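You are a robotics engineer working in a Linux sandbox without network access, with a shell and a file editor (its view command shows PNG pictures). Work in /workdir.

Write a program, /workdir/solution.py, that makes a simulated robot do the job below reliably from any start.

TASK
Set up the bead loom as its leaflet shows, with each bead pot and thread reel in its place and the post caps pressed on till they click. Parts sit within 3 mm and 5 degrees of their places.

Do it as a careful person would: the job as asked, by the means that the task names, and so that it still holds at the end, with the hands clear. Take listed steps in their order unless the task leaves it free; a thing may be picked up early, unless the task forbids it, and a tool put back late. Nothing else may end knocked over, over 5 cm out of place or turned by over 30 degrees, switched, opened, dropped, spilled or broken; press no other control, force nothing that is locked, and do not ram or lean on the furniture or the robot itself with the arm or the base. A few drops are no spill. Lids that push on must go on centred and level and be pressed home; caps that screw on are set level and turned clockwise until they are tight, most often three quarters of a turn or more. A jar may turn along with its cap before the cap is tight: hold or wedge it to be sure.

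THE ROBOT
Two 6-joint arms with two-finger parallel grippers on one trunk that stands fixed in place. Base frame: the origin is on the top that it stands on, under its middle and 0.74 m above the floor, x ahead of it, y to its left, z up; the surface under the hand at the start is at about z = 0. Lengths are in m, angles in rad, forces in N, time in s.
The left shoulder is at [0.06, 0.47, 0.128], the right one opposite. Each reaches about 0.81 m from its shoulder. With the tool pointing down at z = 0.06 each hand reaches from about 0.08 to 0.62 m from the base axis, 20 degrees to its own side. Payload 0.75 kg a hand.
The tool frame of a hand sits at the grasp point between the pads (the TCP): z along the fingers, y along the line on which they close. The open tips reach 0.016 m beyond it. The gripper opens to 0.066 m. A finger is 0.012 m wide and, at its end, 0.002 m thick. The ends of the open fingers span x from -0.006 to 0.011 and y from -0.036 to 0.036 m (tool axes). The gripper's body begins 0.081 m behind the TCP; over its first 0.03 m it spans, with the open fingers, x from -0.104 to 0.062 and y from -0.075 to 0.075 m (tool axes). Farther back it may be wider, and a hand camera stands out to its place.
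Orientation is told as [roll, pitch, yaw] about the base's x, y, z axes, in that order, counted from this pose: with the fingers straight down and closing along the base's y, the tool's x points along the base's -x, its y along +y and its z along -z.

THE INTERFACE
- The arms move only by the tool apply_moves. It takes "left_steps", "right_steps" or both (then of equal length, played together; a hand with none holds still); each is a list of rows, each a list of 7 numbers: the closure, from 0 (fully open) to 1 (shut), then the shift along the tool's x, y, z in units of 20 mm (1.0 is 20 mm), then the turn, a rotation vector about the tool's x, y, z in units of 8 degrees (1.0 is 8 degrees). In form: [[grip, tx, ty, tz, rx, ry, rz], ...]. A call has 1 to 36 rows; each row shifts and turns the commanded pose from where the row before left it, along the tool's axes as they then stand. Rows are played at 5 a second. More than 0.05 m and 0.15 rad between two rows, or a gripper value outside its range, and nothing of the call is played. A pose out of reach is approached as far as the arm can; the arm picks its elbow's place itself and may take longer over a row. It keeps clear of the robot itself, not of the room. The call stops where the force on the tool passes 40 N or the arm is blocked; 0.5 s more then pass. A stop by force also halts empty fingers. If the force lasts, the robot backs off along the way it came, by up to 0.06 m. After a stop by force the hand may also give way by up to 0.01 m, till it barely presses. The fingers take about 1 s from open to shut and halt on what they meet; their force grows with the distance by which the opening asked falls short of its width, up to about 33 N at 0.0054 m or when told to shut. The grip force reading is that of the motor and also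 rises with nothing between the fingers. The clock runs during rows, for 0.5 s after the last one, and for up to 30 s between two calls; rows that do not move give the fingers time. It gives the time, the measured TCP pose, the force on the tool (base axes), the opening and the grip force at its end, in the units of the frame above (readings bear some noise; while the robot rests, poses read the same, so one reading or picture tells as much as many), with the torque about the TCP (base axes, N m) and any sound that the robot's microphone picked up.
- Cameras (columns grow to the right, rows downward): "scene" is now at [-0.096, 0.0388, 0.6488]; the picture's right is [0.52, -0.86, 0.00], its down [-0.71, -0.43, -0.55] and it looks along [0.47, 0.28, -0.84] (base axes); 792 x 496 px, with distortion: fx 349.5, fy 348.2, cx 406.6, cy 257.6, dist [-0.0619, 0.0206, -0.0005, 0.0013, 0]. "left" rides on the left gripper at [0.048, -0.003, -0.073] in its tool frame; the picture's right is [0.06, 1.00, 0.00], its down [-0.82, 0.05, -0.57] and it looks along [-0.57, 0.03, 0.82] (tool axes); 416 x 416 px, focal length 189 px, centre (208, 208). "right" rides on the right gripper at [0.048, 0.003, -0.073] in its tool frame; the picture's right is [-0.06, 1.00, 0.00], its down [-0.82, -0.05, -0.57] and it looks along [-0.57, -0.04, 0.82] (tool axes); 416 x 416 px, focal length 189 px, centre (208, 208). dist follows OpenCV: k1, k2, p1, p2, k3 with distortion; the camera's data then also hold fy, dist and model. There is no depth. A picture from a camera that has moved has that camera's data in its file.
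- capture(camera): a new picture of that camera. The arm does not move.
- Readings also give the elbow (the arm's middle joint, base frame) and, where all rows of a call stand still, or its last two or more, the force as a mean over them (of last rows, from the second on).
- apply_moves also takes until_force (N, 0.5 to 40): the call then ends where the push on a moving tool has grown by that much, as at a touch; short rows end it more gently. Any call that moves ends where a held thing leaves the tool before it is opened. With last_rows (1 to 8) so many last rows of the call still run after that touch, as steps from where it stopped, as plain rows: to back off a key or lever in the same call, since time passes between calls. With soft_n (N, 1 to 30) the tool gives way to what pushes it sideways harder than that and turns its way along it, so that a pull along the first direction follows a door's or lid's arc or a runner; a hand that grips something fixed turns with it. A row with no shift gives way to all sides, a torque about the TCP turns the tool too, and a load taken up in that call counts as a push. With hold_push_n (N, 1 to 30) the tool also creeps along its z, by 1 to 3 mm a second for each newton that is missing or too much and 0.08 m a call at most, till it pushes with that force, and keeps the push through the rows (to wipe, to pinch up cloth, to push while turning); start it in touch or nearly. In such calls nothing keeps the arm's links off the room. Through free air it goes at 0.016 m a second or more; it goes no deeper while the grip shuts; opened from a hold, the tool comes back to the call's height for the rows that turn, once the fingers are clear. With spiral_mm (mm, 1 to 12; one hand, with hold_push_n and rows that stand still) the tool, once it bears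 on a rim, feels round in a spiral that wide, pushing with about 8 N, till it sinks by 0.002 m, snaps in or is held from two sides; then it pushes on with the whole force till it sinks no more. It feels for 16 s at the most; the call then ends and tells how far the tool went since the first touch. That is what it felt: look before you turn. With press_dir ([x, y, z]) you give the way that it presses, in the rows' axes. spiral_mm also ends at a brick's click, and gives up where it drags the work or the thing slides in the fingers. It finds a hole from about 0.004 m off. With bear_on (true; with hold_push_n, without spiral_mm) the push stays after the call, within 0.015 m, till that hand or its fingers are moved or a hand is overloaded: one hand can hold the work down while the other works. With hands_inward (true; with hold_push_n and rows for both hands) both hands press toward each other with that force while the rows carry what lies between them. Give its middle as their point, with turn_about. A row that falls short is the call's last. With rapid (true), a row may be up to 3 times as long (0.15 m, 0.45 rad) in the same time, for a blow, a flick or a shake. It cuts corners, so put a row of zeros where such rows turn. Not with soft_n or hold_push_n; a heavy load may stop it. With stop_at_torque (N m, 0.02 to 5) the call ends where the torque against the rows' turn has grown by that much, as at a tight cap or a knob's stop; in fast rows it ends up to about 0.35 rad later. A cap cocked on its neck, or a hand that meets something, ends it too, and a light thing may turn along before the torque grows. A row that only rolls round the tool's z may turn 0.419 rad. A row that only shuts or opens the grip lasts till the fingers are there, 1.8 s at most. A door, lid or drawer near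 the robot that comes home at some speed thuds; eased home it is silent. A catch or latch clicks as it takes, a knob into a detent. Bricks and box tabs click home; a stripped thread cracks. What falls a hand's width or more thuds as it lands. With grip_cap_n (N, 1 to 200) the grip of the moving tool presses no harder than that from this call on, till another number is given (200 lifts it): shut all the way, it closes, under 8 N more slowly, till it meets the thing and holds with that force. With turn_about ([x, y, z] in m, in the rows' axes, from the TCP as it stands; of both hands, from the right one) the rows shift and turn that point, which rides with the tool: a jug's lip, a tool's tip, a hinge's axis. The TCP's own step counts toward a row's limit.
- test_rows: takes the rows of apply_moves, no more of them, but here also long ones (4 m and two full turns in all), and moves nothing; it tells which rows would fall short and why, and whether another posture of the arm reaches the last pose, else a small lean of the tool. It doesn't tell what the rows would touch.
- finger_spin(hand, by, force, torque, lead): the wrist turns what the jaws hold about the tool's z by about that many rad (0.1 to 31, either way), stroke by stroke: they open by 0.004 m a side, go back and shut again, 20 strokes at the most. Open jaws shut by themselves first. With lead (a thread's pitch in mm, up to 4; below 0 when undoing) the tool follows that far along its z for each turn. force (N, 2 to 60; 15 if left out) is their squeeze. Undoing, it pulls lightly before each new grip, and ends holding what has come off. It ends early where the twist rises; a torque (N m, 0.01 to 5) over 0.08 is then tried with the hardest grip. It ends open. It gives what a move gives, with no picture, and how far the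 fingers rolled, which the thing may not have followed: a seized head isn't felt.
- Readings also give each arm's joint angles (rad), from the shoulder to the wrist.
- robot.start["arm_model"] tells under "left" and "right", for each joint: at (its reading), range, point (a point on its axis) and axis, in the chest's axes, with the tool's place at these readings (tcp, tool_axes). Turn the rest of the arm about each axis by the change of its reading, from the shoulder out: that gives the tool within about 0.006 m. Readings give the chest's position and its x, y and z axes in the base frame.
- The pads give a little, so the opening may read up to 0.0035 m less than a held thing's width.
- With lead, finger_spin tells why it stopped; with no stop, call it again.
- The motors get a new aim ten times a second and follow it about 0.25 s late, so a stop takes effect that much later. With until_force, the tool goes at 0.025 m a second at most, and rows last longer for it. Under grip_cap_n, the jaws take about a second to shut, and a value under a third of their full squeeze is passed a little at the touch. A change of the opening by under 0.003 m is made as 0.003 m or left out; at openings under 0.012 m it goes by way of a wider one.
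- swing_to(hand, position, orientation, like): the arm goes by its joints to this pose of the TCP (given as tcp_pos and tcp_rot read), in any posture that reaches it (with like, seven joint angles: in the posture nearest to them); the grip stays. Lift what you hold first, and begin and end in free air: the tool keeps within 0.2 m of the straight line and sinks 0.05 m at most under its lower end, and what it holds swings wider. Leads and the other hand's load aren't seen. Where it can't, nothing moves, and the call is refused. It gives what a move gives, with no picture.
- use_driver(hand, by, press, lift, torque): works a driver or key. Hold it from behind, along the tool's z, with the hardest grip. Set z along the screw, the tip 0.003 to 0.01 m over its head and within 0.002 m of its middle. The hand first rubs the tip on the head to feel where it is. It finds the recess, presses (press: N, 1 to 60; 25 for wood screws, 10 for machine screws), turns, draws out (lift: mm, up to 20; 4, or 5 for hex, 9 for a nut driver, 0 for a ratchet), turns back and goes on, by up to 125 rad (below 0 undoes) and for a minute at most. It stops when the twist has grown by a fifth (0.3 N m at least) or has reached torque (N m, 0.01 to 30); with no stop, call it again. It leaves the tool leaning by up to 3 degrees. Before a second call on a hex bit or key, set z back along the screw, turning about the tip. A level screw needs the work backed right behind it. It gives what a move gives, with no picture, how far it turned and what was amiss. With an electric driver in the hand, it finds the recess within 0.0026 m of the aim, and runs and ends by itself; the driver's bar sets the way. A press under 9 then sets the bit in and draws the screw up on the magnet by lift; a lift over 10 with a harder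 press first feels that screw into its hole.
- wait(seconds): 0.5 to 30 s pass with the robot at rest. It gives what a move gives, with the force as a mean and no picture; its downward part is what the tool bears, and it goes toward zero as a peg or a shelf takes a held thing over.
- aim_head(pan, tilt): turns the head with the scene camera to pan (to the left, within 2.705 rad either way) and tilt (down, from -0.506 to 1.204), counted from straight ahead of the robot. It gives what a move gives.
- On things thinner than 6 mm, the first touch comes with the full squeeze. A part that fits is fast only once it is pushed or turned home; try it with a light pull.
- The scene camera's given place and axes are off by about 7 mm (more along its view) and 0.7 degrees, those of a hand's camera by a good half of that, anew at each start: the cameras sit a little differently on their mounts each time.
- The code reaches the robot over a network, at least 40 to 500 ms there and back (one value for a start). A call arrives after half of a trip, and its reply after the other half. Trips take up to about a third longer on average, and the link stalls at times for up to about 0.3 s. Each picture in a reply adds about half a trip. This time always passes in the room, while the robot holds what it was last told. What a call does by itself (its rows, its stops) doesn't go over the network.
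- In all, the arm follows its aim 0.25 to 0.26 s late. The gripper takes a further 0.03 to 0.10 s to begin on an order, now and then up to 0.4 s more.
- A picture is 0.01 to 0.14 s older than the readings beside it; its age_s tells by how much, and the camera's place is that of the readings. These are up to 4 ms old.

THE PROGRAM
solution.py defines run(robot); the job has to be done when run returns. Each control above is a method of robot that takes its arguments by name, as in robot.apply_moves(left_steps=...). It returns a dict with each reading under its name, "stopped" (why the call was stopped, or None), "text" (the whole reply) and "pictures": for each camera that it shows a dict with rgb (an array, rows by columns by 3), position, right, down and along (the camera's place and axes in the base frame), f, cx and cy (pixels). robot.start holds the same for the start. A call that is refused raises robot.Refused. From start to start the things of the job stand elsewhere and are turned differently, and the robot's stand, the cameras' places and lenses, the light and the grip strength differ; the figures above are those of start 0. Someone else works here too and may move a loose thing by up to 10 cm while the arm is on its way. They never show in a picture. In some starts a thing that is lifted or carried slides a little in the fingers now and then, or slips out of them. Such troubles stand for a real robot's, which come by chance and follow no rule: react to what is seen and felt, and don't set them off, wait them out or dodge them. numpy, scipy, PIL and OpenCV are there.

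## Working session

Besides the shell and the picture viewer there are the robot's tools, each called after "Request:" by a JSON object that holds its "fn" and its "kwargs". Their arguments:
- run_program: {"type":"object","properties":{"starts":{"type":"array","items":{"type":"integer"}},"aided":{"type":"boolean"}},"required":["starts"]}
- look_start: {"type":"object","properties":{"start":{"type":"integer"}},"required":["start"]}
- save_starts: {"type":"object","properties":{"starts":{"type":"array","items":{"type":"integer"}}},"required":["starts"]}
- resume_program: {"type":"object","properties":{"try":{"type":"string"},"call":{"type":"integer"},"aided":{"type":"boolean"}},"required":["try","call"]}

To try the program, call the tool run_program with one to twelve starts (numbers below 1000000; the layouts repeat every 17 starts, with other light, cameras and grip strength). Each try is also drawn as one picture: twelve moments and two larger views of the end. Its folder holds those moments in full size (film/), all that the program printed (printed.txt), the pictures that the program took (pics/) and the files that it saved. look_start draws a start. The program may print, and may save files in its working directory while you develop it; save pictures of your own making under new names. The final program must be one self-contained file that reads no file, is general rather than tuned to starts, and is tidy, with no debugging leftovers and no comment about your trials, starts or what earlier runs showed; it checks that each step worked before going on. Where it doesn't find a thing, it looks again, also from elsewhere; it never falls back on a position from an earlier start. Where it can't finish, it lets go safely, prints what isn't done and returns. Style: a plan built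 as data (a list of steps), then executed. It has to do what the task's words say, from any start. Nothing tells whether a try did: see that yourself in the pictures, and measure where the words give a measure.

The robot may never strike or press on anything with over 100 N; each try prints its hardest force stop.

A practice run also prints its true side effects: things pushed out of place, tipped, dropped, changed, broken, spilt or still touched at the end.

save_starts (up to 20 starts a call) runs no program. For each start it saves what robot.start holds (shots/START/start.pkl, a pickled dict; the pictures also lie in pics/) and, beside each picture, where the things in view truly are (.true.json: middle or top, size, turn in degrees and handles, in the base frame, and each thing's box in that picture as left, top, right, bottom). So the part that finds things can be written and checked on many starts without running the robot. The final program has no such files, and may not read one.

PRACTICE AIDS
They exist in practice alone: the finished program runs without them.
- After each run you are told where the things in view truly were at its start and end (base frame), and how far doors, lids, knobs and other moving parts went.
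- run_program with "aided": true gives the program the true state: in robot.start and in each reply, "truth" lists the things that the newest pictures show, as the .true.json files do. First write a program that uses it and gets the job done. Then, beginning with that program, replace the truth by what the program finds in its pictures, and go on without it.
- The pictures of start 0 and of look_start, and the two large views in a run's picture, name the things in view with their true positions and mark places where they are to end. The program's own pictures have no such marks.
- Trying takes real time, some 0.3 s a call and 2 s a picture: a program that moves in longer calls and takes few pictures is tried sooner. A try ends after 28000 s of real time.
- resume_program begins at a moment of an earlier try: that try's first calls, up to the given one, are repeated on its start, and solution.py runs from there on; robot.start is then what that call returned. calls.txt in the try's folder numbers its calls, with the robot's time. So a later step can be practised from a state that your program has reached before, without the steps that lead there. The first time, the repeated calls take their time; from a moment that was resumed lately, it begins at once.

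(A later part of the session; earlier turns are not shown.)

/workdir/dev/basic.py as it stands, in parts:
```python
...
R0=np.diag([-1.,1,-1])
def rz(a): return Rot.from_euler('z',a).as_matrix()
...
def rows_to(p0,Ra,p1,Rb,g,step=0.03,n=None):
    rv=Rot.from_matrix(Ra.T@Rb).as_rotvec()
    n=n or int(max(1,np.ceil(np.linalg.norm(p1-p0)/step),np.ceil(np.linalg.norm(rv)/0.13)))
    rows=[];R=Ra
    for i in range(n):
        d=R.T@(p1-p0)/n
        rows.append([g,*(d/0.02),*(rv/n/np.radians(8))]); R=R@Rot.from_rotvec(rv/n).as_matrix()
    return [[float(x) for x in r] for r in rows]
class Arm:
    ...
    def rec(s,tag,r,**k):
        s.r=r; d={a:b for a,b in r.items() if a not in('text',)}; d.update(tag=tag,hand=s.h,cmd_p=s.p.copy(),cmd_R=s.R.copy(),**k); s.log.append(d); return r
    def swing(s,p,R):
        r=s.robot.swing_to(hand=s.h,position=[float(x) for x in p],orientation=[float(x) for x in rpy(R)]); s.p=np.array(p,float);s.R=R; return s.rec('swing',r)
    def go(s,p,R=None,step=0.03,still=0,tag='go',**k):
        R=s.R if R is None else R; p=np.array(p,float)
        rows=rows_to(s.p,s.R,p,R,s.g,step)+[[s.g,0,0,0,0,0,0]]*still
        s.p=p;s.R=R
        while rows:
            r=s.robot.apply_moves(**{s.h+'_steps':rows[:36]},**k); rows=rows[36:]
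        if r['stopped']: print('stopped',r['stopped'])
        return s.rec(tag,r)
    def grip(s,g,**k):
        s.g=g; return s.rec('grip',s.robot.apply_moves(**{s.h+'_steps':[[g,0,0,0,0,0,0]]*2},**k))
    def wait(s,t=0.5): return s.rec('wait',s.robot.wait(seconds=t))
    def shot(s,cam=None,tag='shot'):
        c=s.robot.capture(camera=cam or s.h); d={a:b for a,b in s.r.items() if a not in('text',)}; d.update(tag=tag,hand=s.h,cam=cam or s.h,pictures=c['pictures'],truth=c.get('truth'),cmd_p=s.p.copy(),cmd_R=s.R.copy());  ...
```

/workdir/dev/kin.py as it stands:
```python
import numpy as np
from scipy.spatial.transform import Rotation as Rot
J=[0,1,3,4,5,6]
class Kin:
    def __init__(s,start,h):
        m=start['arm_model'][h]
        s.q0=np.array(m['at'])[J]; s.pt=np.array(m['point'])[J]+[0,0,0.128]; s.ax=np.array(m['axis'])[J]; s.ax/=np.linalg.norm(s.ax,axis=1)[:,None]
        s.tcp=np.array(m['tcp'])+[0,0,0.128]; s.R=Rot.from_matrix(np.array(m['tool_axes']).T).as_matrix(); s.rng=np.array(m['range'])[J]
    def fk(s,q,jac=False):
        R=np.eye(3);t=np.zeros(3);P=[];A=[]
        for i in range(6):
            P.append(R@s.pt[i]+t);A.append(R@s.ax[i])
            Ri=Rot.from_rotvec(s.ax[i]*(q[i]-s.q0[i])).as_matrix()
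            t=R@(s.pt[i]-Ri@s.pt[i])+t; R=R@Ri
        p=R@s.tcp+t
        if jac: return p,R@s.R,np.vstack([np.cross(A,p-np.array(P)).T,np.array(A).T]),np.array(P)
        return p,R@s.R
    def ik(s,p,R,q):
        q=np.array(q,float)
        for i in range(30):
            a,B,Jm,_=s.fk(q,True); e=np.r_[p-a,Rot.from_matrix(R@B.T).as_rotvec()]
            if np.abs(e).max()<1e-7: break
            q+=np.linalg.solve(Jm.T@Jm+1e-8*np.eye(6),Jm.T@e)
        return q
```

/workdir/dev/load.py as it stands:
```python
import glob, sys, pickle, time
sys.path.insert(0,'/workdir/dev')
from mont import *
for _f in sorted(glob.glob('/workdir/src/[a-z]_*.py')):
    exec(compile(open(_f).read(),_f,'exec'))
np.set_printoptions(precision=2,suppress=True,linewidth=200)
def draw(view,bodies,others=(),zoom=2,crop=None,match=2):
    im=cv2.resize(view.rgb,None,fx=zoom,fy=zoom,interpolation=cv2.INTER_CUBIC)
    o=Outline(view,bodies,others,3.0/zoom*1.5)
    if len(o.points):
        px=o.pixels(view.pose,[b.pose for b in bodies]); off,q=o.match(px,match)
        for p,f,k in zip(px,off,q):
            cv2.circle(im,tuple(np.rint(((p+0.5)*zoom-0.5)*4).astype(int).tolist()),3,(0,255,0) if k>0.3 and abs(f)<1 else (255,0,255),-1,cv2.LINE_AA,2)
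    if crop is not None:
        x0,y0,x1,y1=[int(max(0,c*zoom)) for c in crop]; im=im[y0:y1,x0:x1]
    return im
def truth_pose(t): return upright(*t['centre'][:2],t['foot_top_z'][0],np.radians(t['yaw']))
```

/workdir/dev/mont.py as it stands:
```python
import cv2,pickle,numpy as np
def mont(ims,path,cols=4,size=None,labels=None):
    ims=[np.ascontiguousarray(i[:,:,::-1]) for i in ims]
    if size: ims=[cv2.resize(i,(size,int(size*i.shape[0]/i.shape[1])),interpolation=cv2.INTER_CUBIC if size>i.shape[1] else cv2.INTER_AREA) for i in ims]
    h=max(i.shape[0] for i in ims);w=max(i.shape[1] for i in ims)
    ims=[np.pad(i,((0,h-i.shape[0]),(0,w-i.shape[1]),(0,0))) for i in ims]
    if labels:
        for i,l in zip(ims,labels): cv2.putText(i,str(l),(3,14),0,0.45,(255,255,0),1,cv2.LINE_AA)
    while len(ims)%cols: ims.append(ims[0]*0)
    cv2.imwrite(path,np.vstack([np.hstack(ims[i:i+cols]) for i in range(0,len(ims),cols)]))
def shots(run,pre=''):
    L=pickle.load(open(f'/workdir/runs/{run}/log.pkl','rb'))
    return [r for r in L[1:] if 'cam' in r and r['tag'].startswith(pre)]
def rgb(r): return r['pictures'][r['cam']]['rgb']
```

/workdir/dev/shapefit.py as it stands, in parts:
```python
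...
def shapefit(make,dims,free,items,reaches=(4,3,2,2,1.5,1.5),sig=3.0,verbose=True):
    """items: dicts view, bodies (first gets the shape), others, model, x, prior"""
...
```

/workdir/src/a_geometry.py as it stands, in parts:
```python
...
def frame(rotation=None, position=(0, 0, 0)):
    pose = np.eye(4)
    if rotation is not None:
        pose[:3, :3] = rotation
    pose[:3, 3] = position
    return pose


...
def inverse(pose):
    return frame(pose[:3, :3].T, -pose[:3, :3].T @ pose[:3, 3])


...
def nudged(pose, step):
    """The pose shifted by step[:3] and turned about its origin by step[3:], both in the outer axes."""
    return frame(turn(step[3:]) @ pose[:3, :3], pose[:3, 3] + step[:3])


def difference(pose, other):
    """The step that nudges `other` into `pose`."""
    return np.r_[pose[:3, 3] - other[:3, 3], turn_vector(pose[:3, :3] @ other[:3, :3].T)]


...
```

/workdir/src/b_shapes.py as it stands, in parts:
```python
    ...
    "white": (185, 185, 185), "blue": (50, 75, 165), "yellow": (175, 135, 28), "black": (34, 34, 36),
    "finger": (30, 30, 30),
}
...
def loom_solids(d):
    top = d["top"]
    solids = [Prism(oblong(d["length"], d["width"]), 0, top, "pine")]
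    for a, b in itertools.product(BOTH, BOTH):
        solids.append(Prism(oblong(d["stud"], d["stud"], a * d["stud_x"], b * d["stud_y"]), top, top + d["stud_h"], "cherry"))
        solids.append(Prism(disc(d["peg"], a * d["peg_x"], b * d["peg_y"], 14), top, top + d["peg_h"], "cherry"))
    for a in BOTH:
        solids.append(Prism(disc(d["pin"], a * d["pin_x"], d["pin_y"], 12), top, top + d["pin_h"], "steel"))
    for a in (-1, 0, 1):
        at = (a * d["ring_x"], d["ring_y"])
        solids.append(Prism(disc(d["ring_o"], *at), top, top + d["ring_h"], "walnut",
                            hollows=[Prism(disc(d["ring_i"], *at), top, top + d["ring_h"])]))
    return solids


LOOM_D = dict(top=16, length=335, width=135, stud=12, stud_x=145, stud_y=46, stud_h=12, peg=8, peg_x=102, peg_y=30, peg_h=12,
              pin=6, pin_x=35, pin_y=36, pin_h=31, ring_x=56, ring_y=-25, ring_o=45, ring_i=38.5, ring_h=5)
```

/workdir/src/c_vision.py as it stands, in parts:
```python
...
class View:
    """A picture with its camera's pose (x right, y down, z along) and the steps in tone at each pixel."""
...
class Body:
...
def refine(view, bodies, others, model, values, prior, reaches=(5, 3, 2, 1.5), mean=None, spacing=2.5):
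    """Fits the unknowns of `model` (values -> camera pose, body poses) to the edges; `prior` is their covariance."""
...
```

View /workdir/tmp/a.png

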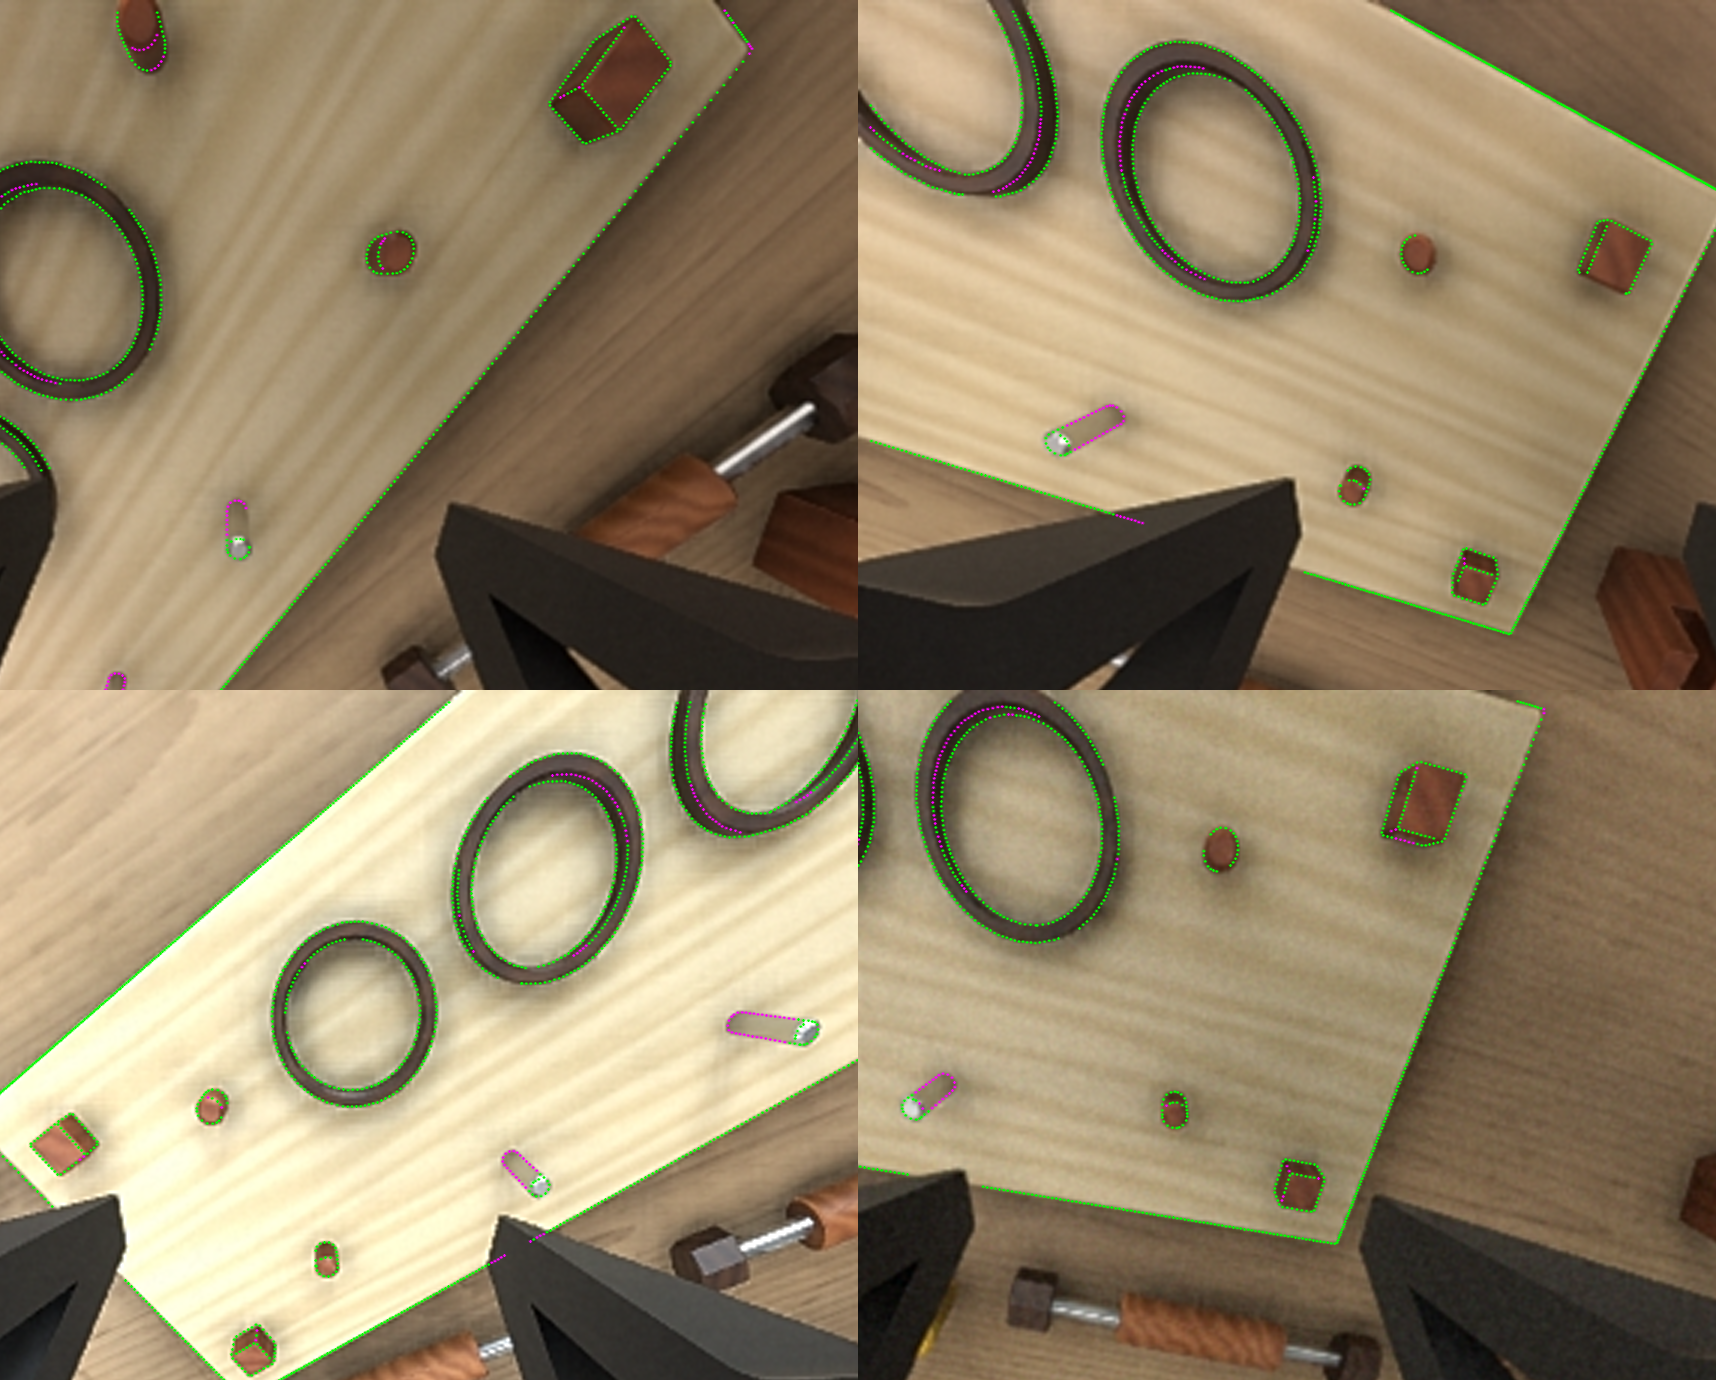

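```bash
cd /workdir; python3 - <<'EOF'
import re
s=open('src/b_shapes.py').read()
s=s[:s.index('LOOM_D')]+'''LOOM_D = dict(top=20, length=333.7, width=134, stud=11, stud_x=145, stud_y=46, stud_h=12.2, peg=7.3, peg_x=102, peg_y=30, peg_h=11.7,
              pin=5.3, pin_x=35, pin_y=36.1, pin_h=26.7, ring_x=56, ring_y=-25.8, ring_o=44.7, ring_i=37.7, ring_h=5.9)
'''
s=s.replace('top + d["pin_h"], "steel"','top + d["pin_h"], "pin"').replace('"finger": (30, 30, 30),','"finger": (30, 30, 30), "pin": (140, 126, 100),')
open('src/b_shapes.py','w').write(s)
EOF
cat > dev/t3.py <<'EOF'
exec(open('/workdir/dev/load.py').read())
from kin import *
import basic
from scipy.optimize import least_squares
res=pickle.load(open('/workdir/tmp/basefits2.pkl','rb'))
for run in ('004_start2','004_start5','004_start11'):
    L=pickle.load(open(f'/workdir/runs/{run}/log.pkl','rb')); K=Kin(L[0],'left')
    D=[]
    for a,r,pose,P in res:
        if a!=run: continue
        v=View(r['pictures']['left'],pose); v.hidden=cv2.dilate(cv2.morphologyEx(((v.rgb.max(2)<75)&(np.arange(416)[:,None]>150)).astype(np.uint8),cv2.MORPH_OPEN,np.ones((9,9),np.uint8)),np.ones((9,9),np.uint8))
        f=refine(v,[Body(loom_solids(LOOM_D),P)],[],lambda x:(nudged(pose,x),[P]),np.zeros(6),[0.02]*3+[0.1]*3,(4,3,2,1.5))
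        p,R=basic.pose(r,'left'); q=K.ik(p,R,np.array(r['left_joint angles'])[J]); qc=K.ik(r['cmd_p'],r['cmd_R'],q)
        D.append((q,inverse(frame(R,p))@v.told_pose,v.pose,f.spread,qc,P))
    print(run,'pnp sd',np.sqrt(np.diag(D[3][3]))*1000, 'mount',D[0][1][:3,3]*1000,D[5][1][:3,3]*1000)
    n=len(D)
    def resid(x):
        out=[]
        for i,(q,M,C,S,qc,P) in enumerate(D):
            dq=x[9:15]+x[15+6*i:21+6*i]
            p,R=K.fk(q+dq); T=frame(R,p)@nudged(M,x[:6]); P2=nudged(P,np.r_[x[6:8],0,0,0,x[8]])
            out.append(np.linalg.solve(np.linalg.cholesky(S),difference(P@inverse(P2)@T,C)))
        return np.r_[np.concatenate(out),x[:3]/0.004,x[3:6]/0.007,x[6:8]/0.0004,x[8]/0.005,x[9:15]/0.04,x[15:]/np.tile([0.005,0.005,0.005,0.01,0.02,0.01],n)]
    s=least_squares(resid,np.zeros(15+6*n)); x=s.x*1000
    print('mount',x[:6],'base',x[6:9],'off',x[9:15])
    for i,d in enumerate(D): print(x[15+6*i:21+6*i].round(0),'  q',d[0],'cmd-q',((d[4]-d[0])*1000).round(0),'pitch %.2f'%(d[0][1]+d[0][2]+d[0][4]-np.pi))
EOF
OMP_NUM_THREADS=1 python3 dev/t3.py
```

```text
004_start2 pnp sd [0.49 0.22 0.13 1.3  3.08 0.65] mount [ 47.92  -3.15 -72.62] [ 48.22  -3.05 -72.54]
mount [-3.87 -1.35  0.75  2.11 -2.14 -1.82] base [-0.03 -0.03  2.84] off [-2.55 -3.73 -4.25  6.42  8.12 66.29]
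[ 0. -0.  0. -1.  0.  2.]   q [ 1.05  0.18  1.37 -0.    1.6   0.36] cmd-q [ 1. -2.  0.  2. -3. -8.] pitch 0.01
[ -5.   4.  -5.  10.   6. -10.]   q [ 0.92  0.3   1.63  0.09  1.19 -0.04] cmd-q [-2.  5. -9.  3.  4. -2.] pitch -0.03
[ 2.  1. -2. -2.  2.  3.]   q [ 1.14  0.53  1.17 -0.    1.48  0.55] cmd-q [  4.  -7. -10.  -3.   2.   7.] pitch 0.03
[-3.  1. -1.  4.  2. -5.]   q [ 0.95  0.2   1.77 -0.02  1.23 -0.03] cmd-q [ -1. -37.  -2.  -3.   5.  -7.] pitch 0.07
[-1. -0.  1. -0. -3. -1.]   q [ 0.97 -0.02  1.92  0.08  1.3   1.69] cmd-q [  5. -29.   1.  -1.   1.   8.] pitch 0.06
[ 0. -1. -0.  0.  1.  1.]   q [1.1  0.7  0.87 0.03 1.57 1.81] cmd-q [-1. -8. -7. -3. -3. -4.] pitch 0.00
[-1. -0.  0.  0. -0. -1.]   q [1.09 0.25 1.63 0.12 1.34 1.62] cmd-q [ -4. -41.  -1.   3.   4.  -9.] pitch 0.08
[-0.  1. -0. -1. -2.  1.]   q [ 0.88 -0.09  2.08  0.    1.19  1.24] cmd-q [  0. -28.  -3.  -5.   2.  -3.] pitch 0.04
[ 1. -1. -1. -0.  1.  1.]   q [1.13 0.26 1.53 0.01 1.36 1.19] cmd-q [ -4.  -4. -25.   1.  18. -11.] pitch 0.01
[-0.  0.  1. -1. -2. -0.]   q [ 0.89 -0.    1.92 -0.05  1.23  1.11] cmd-q [-10. -25. -10.  -5.   3.  -7.] pitch 0.02
[ 1. -0.  0. -2. -0.  1.]   q [ 1.08 -0.04  1.93 -0.02  1.33  0.31] cmd-q [  6. -28.  -6.  -3.  11.   0.] pitch 0.07
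[ 3. -1.  3. -4. -3.  5.]   q [ 1.13 -0.05  1.99 -0.04  1.16 -0.2 ] cmd-q [  3. -27.  -2.  -1.  -3.  -4.] pitch -0.05
[-0.  0.  1. -0. -1. -1.]   q [ 0.88 -0.04  1.92  0.08  1.21  0.1 ] cmd-q [  1.  -3. -14.   0.   1.   9.] pitch -0.05
[ 1. -1.  0. -1. -0.  2.]   q [1.13 0.61 1.02 0.04 1.56 1.68] cmd-q [  5.  -1. -22.   3.   6.   6.] pitch 0.05
[-4.  0. -1.  8.  2. -4.]   q [ 1.06  0.63  0.99 -0.01  1.59 -0.5 ] cmd-q [ -4. -23. -14.   2.   5.  -4.] pitch 0.08
[ 4. -1.  2. -6. -1.  7.]   q [ 1.2   0.47  1.24  0.01  1.44 -0.06] cmd-q [  4. -32. -15.   0.   1.   7.] pitch 0.01
[ 3. -2.  2. -4. -1.  4.]   q [ 1.17  0.39  1.48 -0.01  1.3   0.23] cmd-q [ -4. -37.  -8.   0.   4.   1.] pitch 0.03
004_start5 pnp sd [0.52 0.22 0.13 1.16 3.17 0.65] mount [ 47.51  -2.4  -72.72] [ 47.37  -3.14 -72.62]
mount [ 1.87  2.18 -3.94  0.32 -3.64 -2.  ] base [-0.2   0.21  5.34] off [-14.19   3.62  -5.87  18.66  26.38  53.17]
[ 1. -1.  1. -0.  2.  1.]   q [1.07 0.29 1.23 0.   1.64 0.38] cmd-q [  2.  -2. -16.   0.  -0.  -3.] pitch 0.02
[-6.  6. -8. 10.  8. -9.]   q [ 0.95  0.4   1.47  0.09  1.25 -0.01] cmd-q [-2. -4.  0.  1. -8. -4.] pitch -0.02
[ 2.  0. -2. -3.  4.  3.]   q [ 1.16  0.65  0.96 -0.01  1.56  0.57] cmd-q [ -0.  -0. -26.   1.  11.   0.] pitch 0.03
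[-3.  1. -3.  2.  2. -3.]   q [ 0.98  0.29  1.64 -0.02  1.28  0.  ] cmd-q [ -6. -40.   5.   3.  -7. -13.] pitch 0.07
[ 1. -1.  3. -0. -3.  0.]   q [1.01 0.08 1.81 0.08 1.31 1.72] cmd-q [  5. -30.  -2.  -2.  -2.   7.] pitch 0.06
[ 2. -1. -2.  2.  3.  1.]   q [1.11 0.93 0.46 0.03 1.76 1.83] cmd-q [  2.  -8. -12.  -4.   3.   1.] pitch -0.00
[ 1. -1.  2.  1. -0. -1.]   q [1.11 0.35 1.48 0.12 1.39 1.64] cmd-q [ -1. -44.   7.   2.  -6.  -7.] pitch 0.08
[-0.  0.  1.  0. -3.  1.]   q [ 0.93 -0.    1.98 -0.    1.2   1.29] cmd-q [ -7. -30.  -2.   1.   1. -10.] pitch 0.04
[ 1. -1. -1.  0.  3.  2.]   q [1.14 0.36 1.36 0.01 1.43 1.2 ] cmd-q [  5.  -6. -13.  -4.   7.   4.] pitch 0.01
[ 0.  0. -0. -1. -1.  2.]   q [ 0.92  0.1   1.81 -0.05  1.26  1.14] cmd-q [ -0. -35.  -1.  -4.   0.   3.] pitch 0.02
[-1. -0.  3. -3. -2.  0.]   q [ 1.11  0.05  1.82 -0.03  1.35  0.34] cmd-q [  2. -29.  -8.   2.  10.  -5.] pitch 0.08
[-0.  0.  3. -5. -5.  3.]   q [ 1.16  0.05  1.88 -0.04  1.17 -0.18] cmd-q [  2. -29.  -5.  -0.   1.   2.] pitch -0.05
[-0.  0.  1.  0. -2. -1.]   q [0.92 0.04 1.82 0.08 1.22 0.14] cmd-q [  1.  -0. -16.  -2.   4.   6.] pitch -0.06
[ 3. -1. -1. -1.  3.  2.]   q [1.15 0.78 0.72 0.05 1.7  1.7 ] cmd-q [  1.  -6. -17.  -2.   5.   5.] pitch 0.05
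[-6. -1. -1. 10.  1. -6.]   q [ 1.08  0.81  0.7  -0.01  1.72 -0.49] cmd-q [ -2. -31. -12.  -1.   5.   1.] pitch 0.09
[ 3. -1.  2. -6. -0.  5.]   q [ 1.22  0.61  1.02  0.01  1.53 -0.04] cmd-q [ -0. -44.  -1.  -0.  -4.   3.] pitch 0.01
[ 2. -1.  3. -5. -2.  3.]   q [ 1.19  0.5   1.31 -0.01  1.37  0.24] cmd-q [ -4. -41.  -6.  -1.   1.   6.] pitch 0.04
004_start11 pnp sd [0.51 0.23 0.14 1.35 3.25 0.68] mount [ 47.45  -2.68 -72.43] [ 47.55  -3.04 -72.89]
mount [-3.21  2.65  2.8   1.03 -2.72  0.47] base [ 0.12 -0.3   2.95] off [ -9.73  -7.18   2.5   30.54   0.55 -25.54]
[ 2.  0. -1. -1.  0.  1.]   q [1.05 0.3  1.21 0.   1.65 0.36] cmd-q [ 3. -5. -9. -2. -5. -1.] pitch 0.02
[ -7.   2.  -2.  11.   3. -11.]   q [ 0.94  0.41  1.46  0.09  1.25 -0.02] cmd-q [-3. -2. -5.  5. -1. -7.] pitch -0.02
[ 2.  1. -0. -3. -0.  1.]   q [ 1.14  0.65  0.95 -0.    1.56  0.56] cmd-q [  7. -10.  -9.  -1.   4.   7.] pitch 0.03
[-2.  0. -1.  3.  1. -3.]   q [ 0.96  0.31  1.62 -0.02  1.29 -0.02] cmd-q [ -6. -38.   0.   0.  -8.  -8.] pitch 0.08
[-1. -2.  1. -0. -1. -2.]   q [0.97 0.09 1.8  0.08 1.32 1.7 ] cmd-q [  2. -34.  -2.  -2.   1.   1.] pitch 0.07
[-1.  1.  2.  2.  1. -2.]   q [1.11 0.93 0.45 0.03 1.76 1.82] cmd-q [  5. -17.  10.  -3.  -6.   3.] pitch -0.00
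[-0.  0. -1. -0.  1.  0.]   q [1.09 0.34 1.5  0.12 1.38 1.61] cmd-q [ -1. -37.  -6.   1.   3.   2.] pitch 0.08
[-1. -2. -0.  0.  0.  0.]   q [0.88 0.02 1.96 0.   1.21 1.25] cmd-q [ -2. -28.  -6.  -2.   2.  -5.] pitch 0.04
[ 1.  2. -3. -2.  3.  2.]   q [1.12 0.36 1.36 0.01 1.42 1.18] cmd-q [  9.  -5. -11.  -2.   6.   1.] pitch 0.01
[-1.  0. -2. -0.  2. -1.]   q [ 0.9   0.11  1.79 -0.05  1.26  1.11] cmd-q [ -4. -24. -11.  -4.   1.  -1.] pitch 0.02
[ 1. -1. -0.  0.  0.  1.]   q [ 1.07  0.06  1.82 -0.03  1.35  0.3 ] cmd-q [  2. -31.  -7.   1.  10.  -6.] pitch 0.08
[ 5. -2.  2. -5. -3.  7.]   q [ 1.12  0.05  1.87 -0.04  1.18 -0.22] cmd-q [  1. -33.   3.  -0. -10.  -3.] pitch -0.04
[-0. -2. -1.  1.  0. -1.]   q [0.9  0.06 1.79 0.07 1.23 0.12] cmd-q [ -3.   2. -13.   4.   1.   2.] pitch -0.05
[ 1.  1.  1. -1.  1. -1.]   q [1.14 0.77 0.74 0.04 1.69 1.7 ] cmd-q [ -1.  -3. -21.  -1.   6.   1.] pitch 0.05
[-5.  1.  1. 10.  0. -5.]   q [ 1.07  0.8   0.68 -0.01  1.73 -0.5 ] cmd-q [ -3. -15. -10.   1.   4.  -2.] pitch 0.07
[ 4. -0.  3. -6. -4.  5.]   q [ 1.21  0.6   1.04  0.01  1.52 -0.05] cmd-q [  0. -53.   5.   2.  -7.   1.] pitch 0.02
[ 4. -0.  2. -6. -4.  5.]   q [ 1.17  0.49  1.31 -0.01  1.37  0.23] cmd-q [ -3. -45.   1.   0.  -7.   2.] pitch 0.04
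```

```bash
cd /workdir; cat > dev/t3.py <<'EOF'
exec(open('/workdir/dev/load.py').read())
from kin import *
import basic
from scipy.optimize import least_squares
res=pickle.load(open('/workdir/tmp/basefits2.pkl','rb'))
ims=[]
for run in ('004_start2','004_start5','004_start11'):
    L=pickle.load(open(f'/workdir/runs/{run}/log.pkl','rb')); K=Kin(L[0],'left')
    D=[]
    for a,r,pose,P in res:
        if a!=run: continue
        v=View(r['pictures']['left'],pose); v.hidden=cv2.dilate(cv2.morphologyEx(((v.rgb.max(2)<75)&(np.arange(416)[:,None]>150)).astype(np.uint8),cv2.MORPH_OPEN,np.ones((9,9),np.uint8)),np.ones((9,9),np.uint8))
        b=[Body(loom_solids(LOOM_D),P)]
        f=refine(v,b,[],lambda x:(nudged(pose,x),[P]),np.zeros(6),[0.02]*3+[0.1]*3,(4,3,2,1.5))
        if len(D) in(1,14) and run=='004_start5': ims.append(draw(v,b))
        p,R=basic.pose(r,'left'); q=K.ik(p,R,np.array(r['left_joint angles'])[J]); qc=K.ik(r['cmd_p'],r['cmd_R'],q)
        D.append((q,inverse(frame(R,p))@v.told_pose,v.pose,f.spread,qc,P,f.support[0]))
    M=frame(Rotation.from_matrix([d[1][:3,:3] for d in D]).mean().as_matrix(),np.mean([d[1][:3,3] for d in D],0))
    def dev(x):
        out=[]
        for i,(q,_,C,S,qc,P,s) in enumerate(D):
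            p,R=K.fk(q+x[9:15]); T=frame(R,p)@nudged(M,x[:6]); P2=nudged(P,np.r_[x[6:8],0,0,0,x[8]])
            out.append(difference(C@inverse(M),P@inverse(P2)@T@inverse(M)))
        return np.array(out)
    s=least_squares(lambda x:np.r_[(dev(x)/([0.001]*3+[0.004]*3)).ravel(),x[:3]/0.004,x[3:6]/0.007,x[6:8]/0.0004,x[8]/0.005,x[9:15]/0.04],np.zeros(15),loss='soft_l1',x_scale=0.001); x=s.x*1000
    print('mount',x[:6],'base',x[6:9],'off',x[9:15])
    if run!='004_start2':
      for d,e in zip(D,dev(s.x)): print((e*1000).round(1),'sd',(np.sqrt(np.diag(d[3]))[3:]*1000).round(1),'q',d[0],'%.2f'%d[-1])
mont(ims,'/workdir/tmp/a.png',2,700)
EOF
OMP_NUM_THREADS=1 python3 dev/t3.py
```

```text
mount [-3.95 -1.38  1.35  1.6  -0.56 -0.86] base [-0.02 -0.06  3.17] off [-1.18 -5.9  -3.42  4.33  6.99 69.59]
mount [ 2.46  2.26 -1.85 -1.48 -3.42 -1.32] base [-0.19  0.2   8.18] off [-14.79   2.01 -10.42  18.27  30.76  56.35]
[-0.7 -0.2  0.1  1.7 -0.6 -0.3] sd [2.5 6.2 1. ] q [1.07 0.29 1.23 0.   1.64 0.38] 0.99
[ 1.5 -0.  -0.2 -1.1 18.3 -0.4] sd [1.6 2.7 0.7] q [ 0.95  0.4   1.47  0.09  1.25 -0.01] 0.94
[ 0.  -0.7  0.4  3.4 -0.7 -0.5] sd [1.9 3.  0.8] q [ 1.16  0.65  0.96 -0.01  1.56  0.57] 0.97
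[ 0.6 -0.1  0.3 -0.9  6.8 -0.4] sd [1.2 3.2 0.7] q [ 0.98  0.29  1.64 -0.02  1.28  0.  ] 0.94
[-0.1  0.3 -0.4 -1.6 -2.3 -1. ] sd [2.3 3.3 0.8] q [1.01 0.08 1.81 0.08 1.31 1.72] 0.98
[ 0.  -0.7  0.5  1.4  2.7 -1.1] sd [3.1 5.  0.9] q [1.11 0.93 0.46 0.03 1.76 1.83] 0.96
[-0.1  0.4  0.2 -0.8 -0.6 -1.9] sd [2.  3.7 1. ] q [1.11 0.35 1.48 0.12 1.39 1.64] 0.96
[ 0.3  0.1 -0.2 -2.6 -0.1  1.8] sd [2.7 3.1 0.9] q [ 0.93 -0.    1.98 -0.    1.2   1.29] 0.96
[-0.2 -0.1  0.6  1.3 -0.2  0.9] sd [1.6 3.8 0.9] q [1.14 0.36 1.36 0.01 1.43 1.2 ] 0.95
[ 0.1 -0.3  0.   0.1 -0.4  0.3] sd [1.9 3.3 0.9] q [ 0.92  0.1   1.81 -0.05  1.26  1.14] 0.94
[ 0.2  0.3 -0.5  0.4  0.1  1. ] sd [2.3 4.4 1.3] q [ 1.11  0.05  1.82 -0.03  1.35  0.34] 0.97
[-0.2  0.4 -0.8 -0.1 -2.6  1.8] sd [1.4 3.4 0.8] q [ 1.16  0.05  1.88 -0.04  1.17 -0.18] 0.96
[ 0.1 -0.  -0.5 -1.9  1.3  0.3] sd [2.5 4.8 0.9] q [0.92 0.04 1.82 0.08 1.22 0.14] 0.97
[-0.3 -0.7  0.4  3.8 -1.9 -0.4] sd [2.8 4.3 0.9] q [1.15 0.78 0.72 0.05 1.7  1.7 ] 0.89
[ 1.3  0.   0.3 -4.3 15.6 -0.6] sd [3.  3.5 1.2] q [ 1.08  0.81  0.7  -0.01  1.72 -0.49] 0.97
[-0.5 -0.1 -0.4  1.9 -7.   1.4] sd [2.9 3.2 1.2] q [ 1.22  0.61  1.02  0.01  1.53 -0.04] 0.98
[-0.   0.   0.1  2.6 -2.8 -0.3] sd [1.8 2.4 1. ] q [ 1.19  0.5   1.31 -0.01  1.37  0.24] 0.97
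mount [-2.88  2.68  1.54  0.17 -4.76  0.38] base [ 0.14 -0.45  2.62] off [-10.23  -3.83   2.38  32.27  -1.95 -26.99]
[-0.4 -0.   0.1  1.8 -0.3  0.2] sd [2.5 6.6 1. ] q [1.05 0.3  1.21 0.   1.65 0.36] 0.97
[ 1.3  0.3 -0.4 -4.7 12.1 -0.2] sd [1.7 3.  0.8] q [ 0.94  0.41  1.46  0.09  1.25 -0.02] 0.90
[-0.6 -0.1 -0.1  1.9 -3.  -0.6] sd [1.9 2.9 0.7] q [ 1.14  0.65  0.95 -0.    1.56  0.56] 0.94
[ 0.4  0.2  0.2 -0.3  3.4  0.4] sd [1.4 3.2 0.7] q [ 0.96  0.31  1.62 -0.02  1.29 -0.02] 0.90
[-0.   0.3  0.1 -4.  -1.9 -0.8] sd [2.2 3.4 0.9] q [0.97 0.09 1.8  0.08 1.32 1.7 ] 0.96
[-0.2  0.9 -0.1 -2.3  1.1 -0.4] sd [2.3 4.8 1.1] q [1.11 0.93 0.45 0.03 1.76 1.82] 0.94
[ 0.3  0.2  0.2  0.4 -0.2  0.9] sd [2.  3.7 1. ] q [1.09 0.34 1.5  0.12 1.38 1.61] 0.95
[ 0.3  0.4  0.3 -3.8 -0.   0.6] sd [2.6 3.2 0.9] q [0.88 0.02 1.96 0.   1.21 1.25] 0.95
[ 0.1 -0.4  0.5  2.3  0.7  0.8] sd [1.7 4.  0.8] q [1.12 0.36 1.36 0.01 1.42 1.18] 0.95
[ 0.4 -0.1  0.5  0.2  1.3  0.9] sd [1.8 3.3 0.8] q [ 0.9   0.11  1.79 -0.05  1.26  1.11] 0.92
[-0.3 -0.1  0.2  0.7 -0.4  1. ] sd [2.1 4.2 1.3] q [ 1.07  0.06  1.82 -0.03  1.35  0.3 ] 0.90
[ -1.1   0.   -0.3  -0.5 -11.5   1. ] sd [1.6 3.6 0.9] q [ 1.12  0.05  1.87 -0.04  1.18 -0.22] 0.92
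[ 0.1 -0.2  0.2 -0.4 -0.4 -1.1] sd [2.4 4.9 1. ] q [0.9  0.06 1.79 0.07 1.23 0.12] 0.95
[-0.3  0.5 -0.5 -0.1 -1.5 -0.9] sd [3.3 4.6 1. ] q [1.14 0.77 0.74 0.04 1.69 1.7 ] 0.96
[ 1.   0.4 -0.6 -2.9 11.8 -1.6] sd [3.4 3.7 1.4] q [ 1.07  0.8   0.68 -0.01  1.73 -0.5 ] 0.93
[-1.1  0.1 -0.4  0.1 -9.8  0. ] sd [3.4 3.4 1.3] q [ 1.21  0.6   1.04  0.01  1.52 -0.05] 0.95
[-0.7 -0.1 -0.3  1.3 -7.3  0. ] sd [2.  2.4 1. ] q [ 1.17  0.49  1.31 -0.01  1.37  0.23] 0.94
```

View /workdir/tmp/a.png

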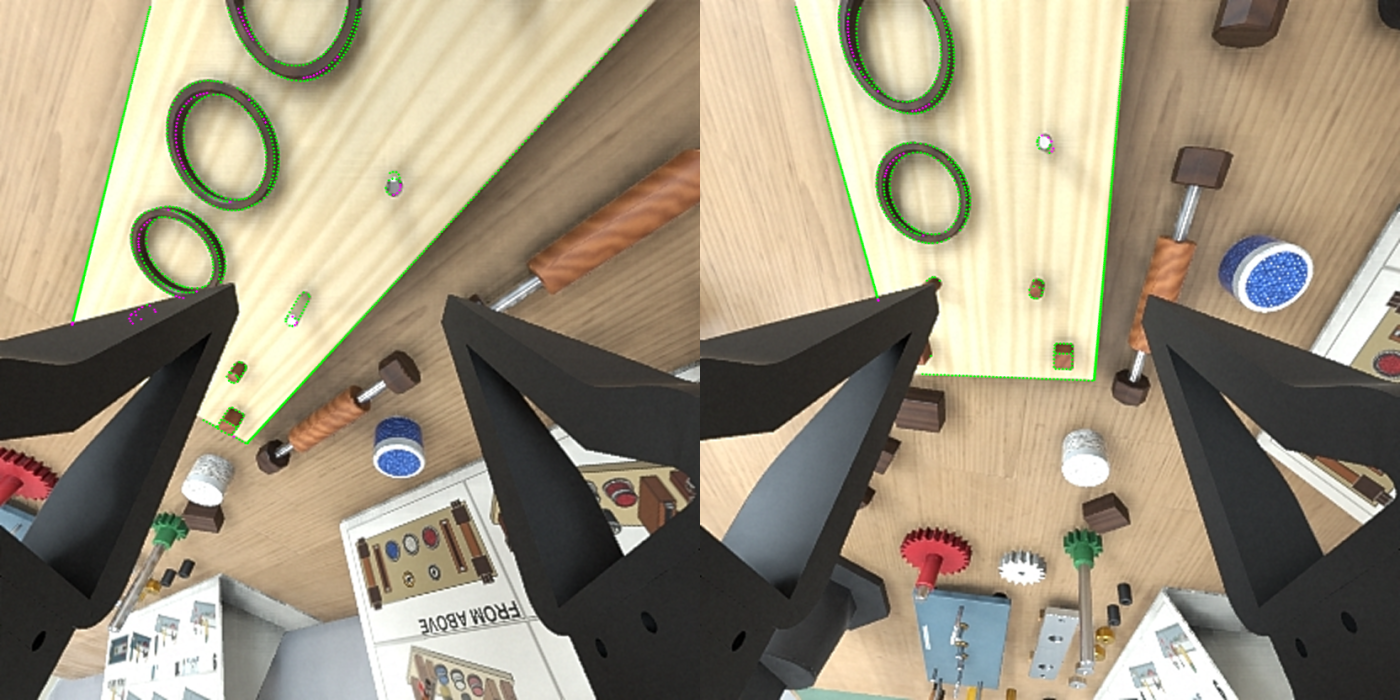

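```bash
cd /workdir
cat > solution.py <<'EOF'
import sys; sys.path.insert(0,'/workdir/dev')
from basic import *
from kin import *
def run(robot):
    log=[robot.start]; T=robot.start['truth']; rng=np.random.default_rng(0)
    L=Arm(robot,'left',log);Rr=Arm(robot,'right',log)
    try:
        Rr.swing([0.25,-0.3,0.2],rz(0.6)@R0)
        L.swing([0.28,0.2,0.15],rz(-0.9)@R0)
        K=Kin(robot.start,'left')
        def path(qs,tag,still=0):
            rows=[]
            for q in qs:
                p,R=K.fk(q); rows+=rows_to(L.p,L.R,p,R,0,n=1); L.p,L.R=p,R
            r=robot.apply_moves(left_steps=rows+[[0]*7]*still); L.rec(tag,r,qc=np.array(qs[-1]))
        L.go([0.27,0.12,0.10],still=3)
        q0=K.ik(L.p,L.R,np.array(L.r['left_joint angles'])[J]); q=q0.copy()
        st=np.array([2,5,4,2,2,2])*1e-3
        for s in [1]*6+[-1]*12+[1]*12:
            q=q+s*st; path([q],'stair')
        L.wait(2); L.wait(2)
        amp=np.array([15,40,30,15,15,20])*1e-3
        for k in range(6):
            path([q0+rng.uniform(-1,1,6)*0.05*np.array([1,0.6,0.6,1,1,1])],'away')
            n=8 if k<3 else 6
            path([q0+amp*(-1)**i*(1-i/n) for i in range(n) for _ in range(1 if k<3 else 2)]+[q0],'dither',1)
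        for k in range(5):
            L.go(np.array([0.27,0.12,0.14])+rng.uniform(-0.02,0.02,3)); L.go([0.27,0.12,0.13])
            L.go([0.27,0.12,0.11],step=0.005,tag='desc'); L.go([0.27,0.12,0.10],step=0.0025,tag='desc'); L.go([0.27,0.12,0.09],step=0.0025,tag='desc'); L.wait(0.5)
        L.go([0.25,0.25,0.2])
        for A,sg in((L,1),(Rr,-1)):
            sh=np.array([0.06,0.47*sg])
            for g in (0,0.35,0.7,1):
                A.grip(g); A.wait(0.5); A.shot(tag='finger')
            A.grip(0)
            for t in T:
                c=np.array(t['centre']);c[2]=0; d=c[:2]-sh; rad=np.arctan2(d[1],d[0])
                if t['name']=='loom base' or np.linalg.norm(d)>0.53 or abs(rad)>1.25 or c[0]>0.46 or c[1]*sg<(0.02 if sg>0 else -0.02) or np.linalg.norm(d)<0.2: continue
                for dy,z in((0.9,0.115),(-0.7,0.10 if t['size'][2]>0.05 else 0.085)):
                    A.go(c+[0,0,z],rz(rad+dy)@R0,still=3); A.shot(tag='part '+t['name'])
                A.go(c+[0,0,0.13])
            A.go([0.25,0.4*sg,0.2],R0)
    finally:
        pickle.dump(log,open('log.pkl','wb'))
EOF
```

```text
(no output)
```

Request:
{"fn": "run_program", "kwargs": {"starts": [4,10,13], "aided": true}}

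```text
start 4: the program crashed; ended at 45 s after 37 calls; force stops 0; side effects: none; picture: runs/007_start4/film.png
truly, at the start (base frame, m): loom base middle [0.258, 0.096, 0.024], turned -87.0 degrees; slotted post middle [0.456, 0.057, 0.032], turned -163.0 degrees; slotted post middle [0.081, 0.136, 0.032], turned -5.0 degrees; slotted post middle [0.413, 0.161, 0.032], turned -74.0 degrees; slotted post middle [0.149, 0.292, 0.032], turned -169.0 degrees; warp roller middle [0.431, 0.398, 0.012], turned -6.0 degrees; warp comb middle [0.05, 0.263, 0.03], turned 4.0 degrees; warp roller middle [0.553, -0.226, 0.012], turned 163.0 degrees; warp comb middle [0.322, 0.37, 0.03], turned 163.0 degrees; red bead pot middle [0.207, -0.241, 0.014], turned -92.0 degrees; white bead pot middle [0.288, -0.148, 0.014], turned 93.0 degrees; blue bead pot middle [0.385, 0.037, 0.014], turned -90.0 degrees; black thread reel middle [0.435, -0.047, 0.019], turned -3.0 degrees; yellow thread reel middle [0.441, 0.213, 0.019], turned 31.0 degrees; post cap middle [0.436, -0.132, 0.008], turned 87.0 degrees; post cap middle [0.107, -0.248, 0.008], turned -48.0 degrees
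truly, at the end (base frame, m): loom base middle [0.258, 0.096, 0.024], turned -87.0 degrees; slotted post middle [0.456, 0.057, 0.032], turned -163.0 degrees; slotted post middle [0.081, 0.136, 0.032], turned -5.0 degrees; slotted post middle [0.413, 0.161, 0.032], turned -74.0 degrees; slotted post middle [0.149, 0.292, 0.032], turned -169.0 degrees; warp roller middle [0.431, 0.398, 0.012], turned -6.0 degrees; warp comb middle [0.05, 0.263, 0.03], turned 4.0 degrees; warp roller middle [0.553, -0.226, 0.012], turned 163.0 degrees; warp comb middle [0.322, 0.37, 0.03], turned 163.0 degrees; red bead pot middle [0.207, -0.241, 0.014], turned -92.0 degrees; white bead pot middle [0.288, -0.148, 0.014], turned 93.0 degrees; blue bead pot middle [0.385, 0.037, 0.014], turned -90.0 degrees; black thread reel middle [0.435, -0.047, 0.019], turned -3.0 degrees; yellow thread reel middle [0.441, 0.213, 0.019], turned 31.0 degrees; post cap middle [0.436, -0.132, 0.008], turned 87.0 degrees; post cap middle [0.107, -0.248, 0.008], turned -48.0 degrees
Traceback (most recent call last):
  File "solution.py", line 26, in run
    path([q0+amp*(-1)**i*(1-i/n) for i in range(n) for _ in range(1 if k<3 else 2)]+[q0],'dither',1)
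    ~~~~^^^^^^^^^^^^^^^^^^^^^^^^^^^^^^^^^^^^^^^^^^^^^^^^^^^^^^^^^^^^^^^^^^^^^^^^^^^^^^^^^^^^^^^^^^^^
  File "solution.py", line 15, in path
    r=robot.apply_moves(left_steps=rows+[[0]*7]*still); L.rec(tag,r,qc=np.array(qs[-1]))
Refused: row 2 steps farther than a row can; nothing moved

start 10: the program crashed; ended at 35 s after 37 calls; force stops 0; side effects: none; picture: runs/007_start10/film.png
truly, at the start (base frame, m): loom base middle [0.267, 0.113, 0.024], turned -90.0 degrees; slotted post middle [0.305, 0.389, 0.032], turned -150.0 degrees; slotted post middle [0.096, 0.303, 0.032], turned -122.0 degrees; slotted post middle [0.407, 0.376, 0.032], turned 120.0 degrees; slotted post middle [0.225, 0.366, 0.032], turned -3.0 degrees; warp roller middle [0.409, 0.243, 0.012], turned 32.0 degrees; warp comb middle [0.294, 0.501, 0.03], turned 91.0 degrees; warp roller middle [0.389, 0.08, 0.012], turned -2.0 degrees; warp comb middle [0.468, 0.489, 0.03], turned 68.0 degrees; red bead pot middle [0.486, -0.173, 0.014], turned -139.0 degrees; white bead pot middle [0.278, -0.126, 0.014], turned -28.0 degrees; blue bead pot middle [0.071, -0.12, 0.014], turned -165.0 degrees; black thread reel middle [0.422, -0.099, 0.019], turned -76.0 degrees; yellow thread reel middle [0.142, 0.169, 0.019], turned -153.0 degrees; post cap middle [0.455, 0.056, 0.008], turned 1.0 degrees; post cap middle [0.219, -0.204, 0.008], turned -149.0 degrees
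truly, at the end (base frame, m): loom base middle [0.267, 0.113, 0.024], turned -90.0 degrees; slotted post middle [0.305, 0.389, 0.032], turned -150.0 degrees; slotted post middle [0.096, 0.303, 0.032], turned -122.0 degrees; slotted post middle [0.407, 0.376, 0.032], turned 120.0 degrees; slotted post middle [0.225, 0.366, 0.032], turned -3.0 degrees; warp roller middle [0.409, 0.243, 0.012], turned 32.0 degrees; warp comb middle [0.294, 0.501, 0.03], turned 91.0 degrees; warp roller middle [0.389, 0.08, 0.012], turned -2.0 degrees; warp comb middle [0.468, 0.489, 0.03], turned 68.0 degrees; red bead pot middle [0.486, -0.173, 0.014], turned -139.0 degrees; white bead pot middle [0.278, -0.126, 0.014], turned -28.0 degrees; blue bead pot middle [0.071, -0.12, 0.014], turned -165.0 degrees; black thread reel middle [0.422, -0.099, 0.019], turned -76.0 degrees; yellow thread reel middle [0.142, 0.169, 0.019], turned -153.0 degrees; post cap middle [0.455, 0.056, 0.008], turned 1.0 degrees; post cap middle [0.219, -0.204, 0.008], turned -149.0 degrees
Traceback (most recent call last):
  File "solution.py", line 26, in run
    path([q0+amp*(-1)**i*(1-i/n) for i in range(n) for _ in range(1 if k<3 else 2)]+[q0],'dither',1)
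    ~~~~^^^^^^^^^^^^^^^^^^^^^^^^^^^^^^^^^^^^^^^^^^^^^^^^^^^^^^^^^^^^^^^^^^^^^^^^^^^^^^^^^^^^^^^^^^^^
  File "solution.py", line 15, in path
    r=robot.apply_moves(left_steps=rows+[[0]*7]*still); L.rec(tag,r,qc=np.array(qs[-1]))
Refused: row 2 steps farther than a row can; nothing moved

start 13: the program crashed; ended at 34 s after 37 calls; force stops 0; side effects: none; picture: runs/007_start13/film.png
truly, at the start (base frame, m): loom base middle [0.279, 0.159, 0.024], turned -92.0 degrees; slotted post middle [0.476, 0.369, 0.032], turned 20.0 degrees; slotted post middle [0.026, 0.276, 0.032], turned -141.0 degrees; slotted post middle [0.06, 0.199, 0.032], turned -99.0 degrees; slotted post middle [0.314, 0.465, 0.032], turned 94.0 degrees; warp roller middle [0.425, 0.226, 0.012], turned -4.0 degrees; warp comb middle [0.252, 0.546, 0.03], turned -83.0 degrees; warp roller middle [0.385, 0.035, 0.012], turned 0.0 degrees; warp comb middle [0.434, 0.461, 0.03], turned -159.0 degrees; red bead pot middle [0.061, -0.111, 0.014], turned 28.0 degrees; white bead pot middle [0.263, -0.145, 0.014], turned 72.0 degrees; blue bead pot middle [0.344, -0.111, 0.014], turned 123.0 degrees; black thread reel middle [0.195, -0.048, 0.019], turned 27.0 degrees; yellow thread reel middle [0.43, 0.037, 0.019], turned 78.0 degrees; post cap middle [0.205, -0.108, 0.008], turned 4.0 degrees; post cap middle [0.416, -0.154, 0.008], turned -51.0 degrees
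truly, at the end (base frame, m): loom base middle [0.279, 0.159, 0.024], turned -92.0 degrees; slotted post middle [0.476, 0.369, 0.032], turned 20.0 degrees; slotted post middle [0.026, 0.276, 0.032], turned -141.0 degrees; slotted post middle [0.06, 0.199, 0.032], turned -99.0 degrees; slotted post middle [0.314, 0.465, 0.032], turned 94.0 degrees; warp roller middle [0.425, 0.226, 0.012], turned -4.0 degrees; warp comb middle [0.252, 0.546, 0.03], turned -83.0 degrees; warp roller middle [0.385, 0.035, 0.012], turned 0.0 degrees; warp comb middle [0.434, 0.461, 0.03], turned -159.0 degrees; red bead pot middle [0.061, -0.111, 0.014], turned 28.0 degrees; white bead pot middle [0.263, -0.145, 0.014], turned 72.0 degrees; blue bead pot middle [0.344, -0.111, 0.014], turned 123.0 degrees; black thread reel middle [0.195, -0.048, 0.019], turned 27.0 degrees; yellow thread reel middle [0.43, 0.037, 0.019], turned 78.0 degrees; post cap middle [0.205, -0.108, 0.008], turned 4.0 degrees; post cap middle [0.416, -0.154, 0.008], turned -51.0 degrees
Traceback (most recent call last):
  File "solution.py", line 26, in run
    path([q0+amp*(-1)**i*(1-i/n) for i in range(n) for _ in range(1 if k<3 else 2)]+[q0],'dither',1)
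    ~~~~^^^^^^^^^^^^^^^^^^^^^^^^^^^^^^^^^^^^^^^^^^^^^^^^^^^^^^^^^^^^^^^^^^^^^^^^^^^^^^^^^^^^^^^^^^^^
  File "solution.py", line 15, in path
    r=robot.apply_moves(left_steps=rows+[[0]*7]*still); L.rec(tag,r,qc=np.array(qs[-1]))
Refused: row 2 steps farther than a row can; nothing moved
```

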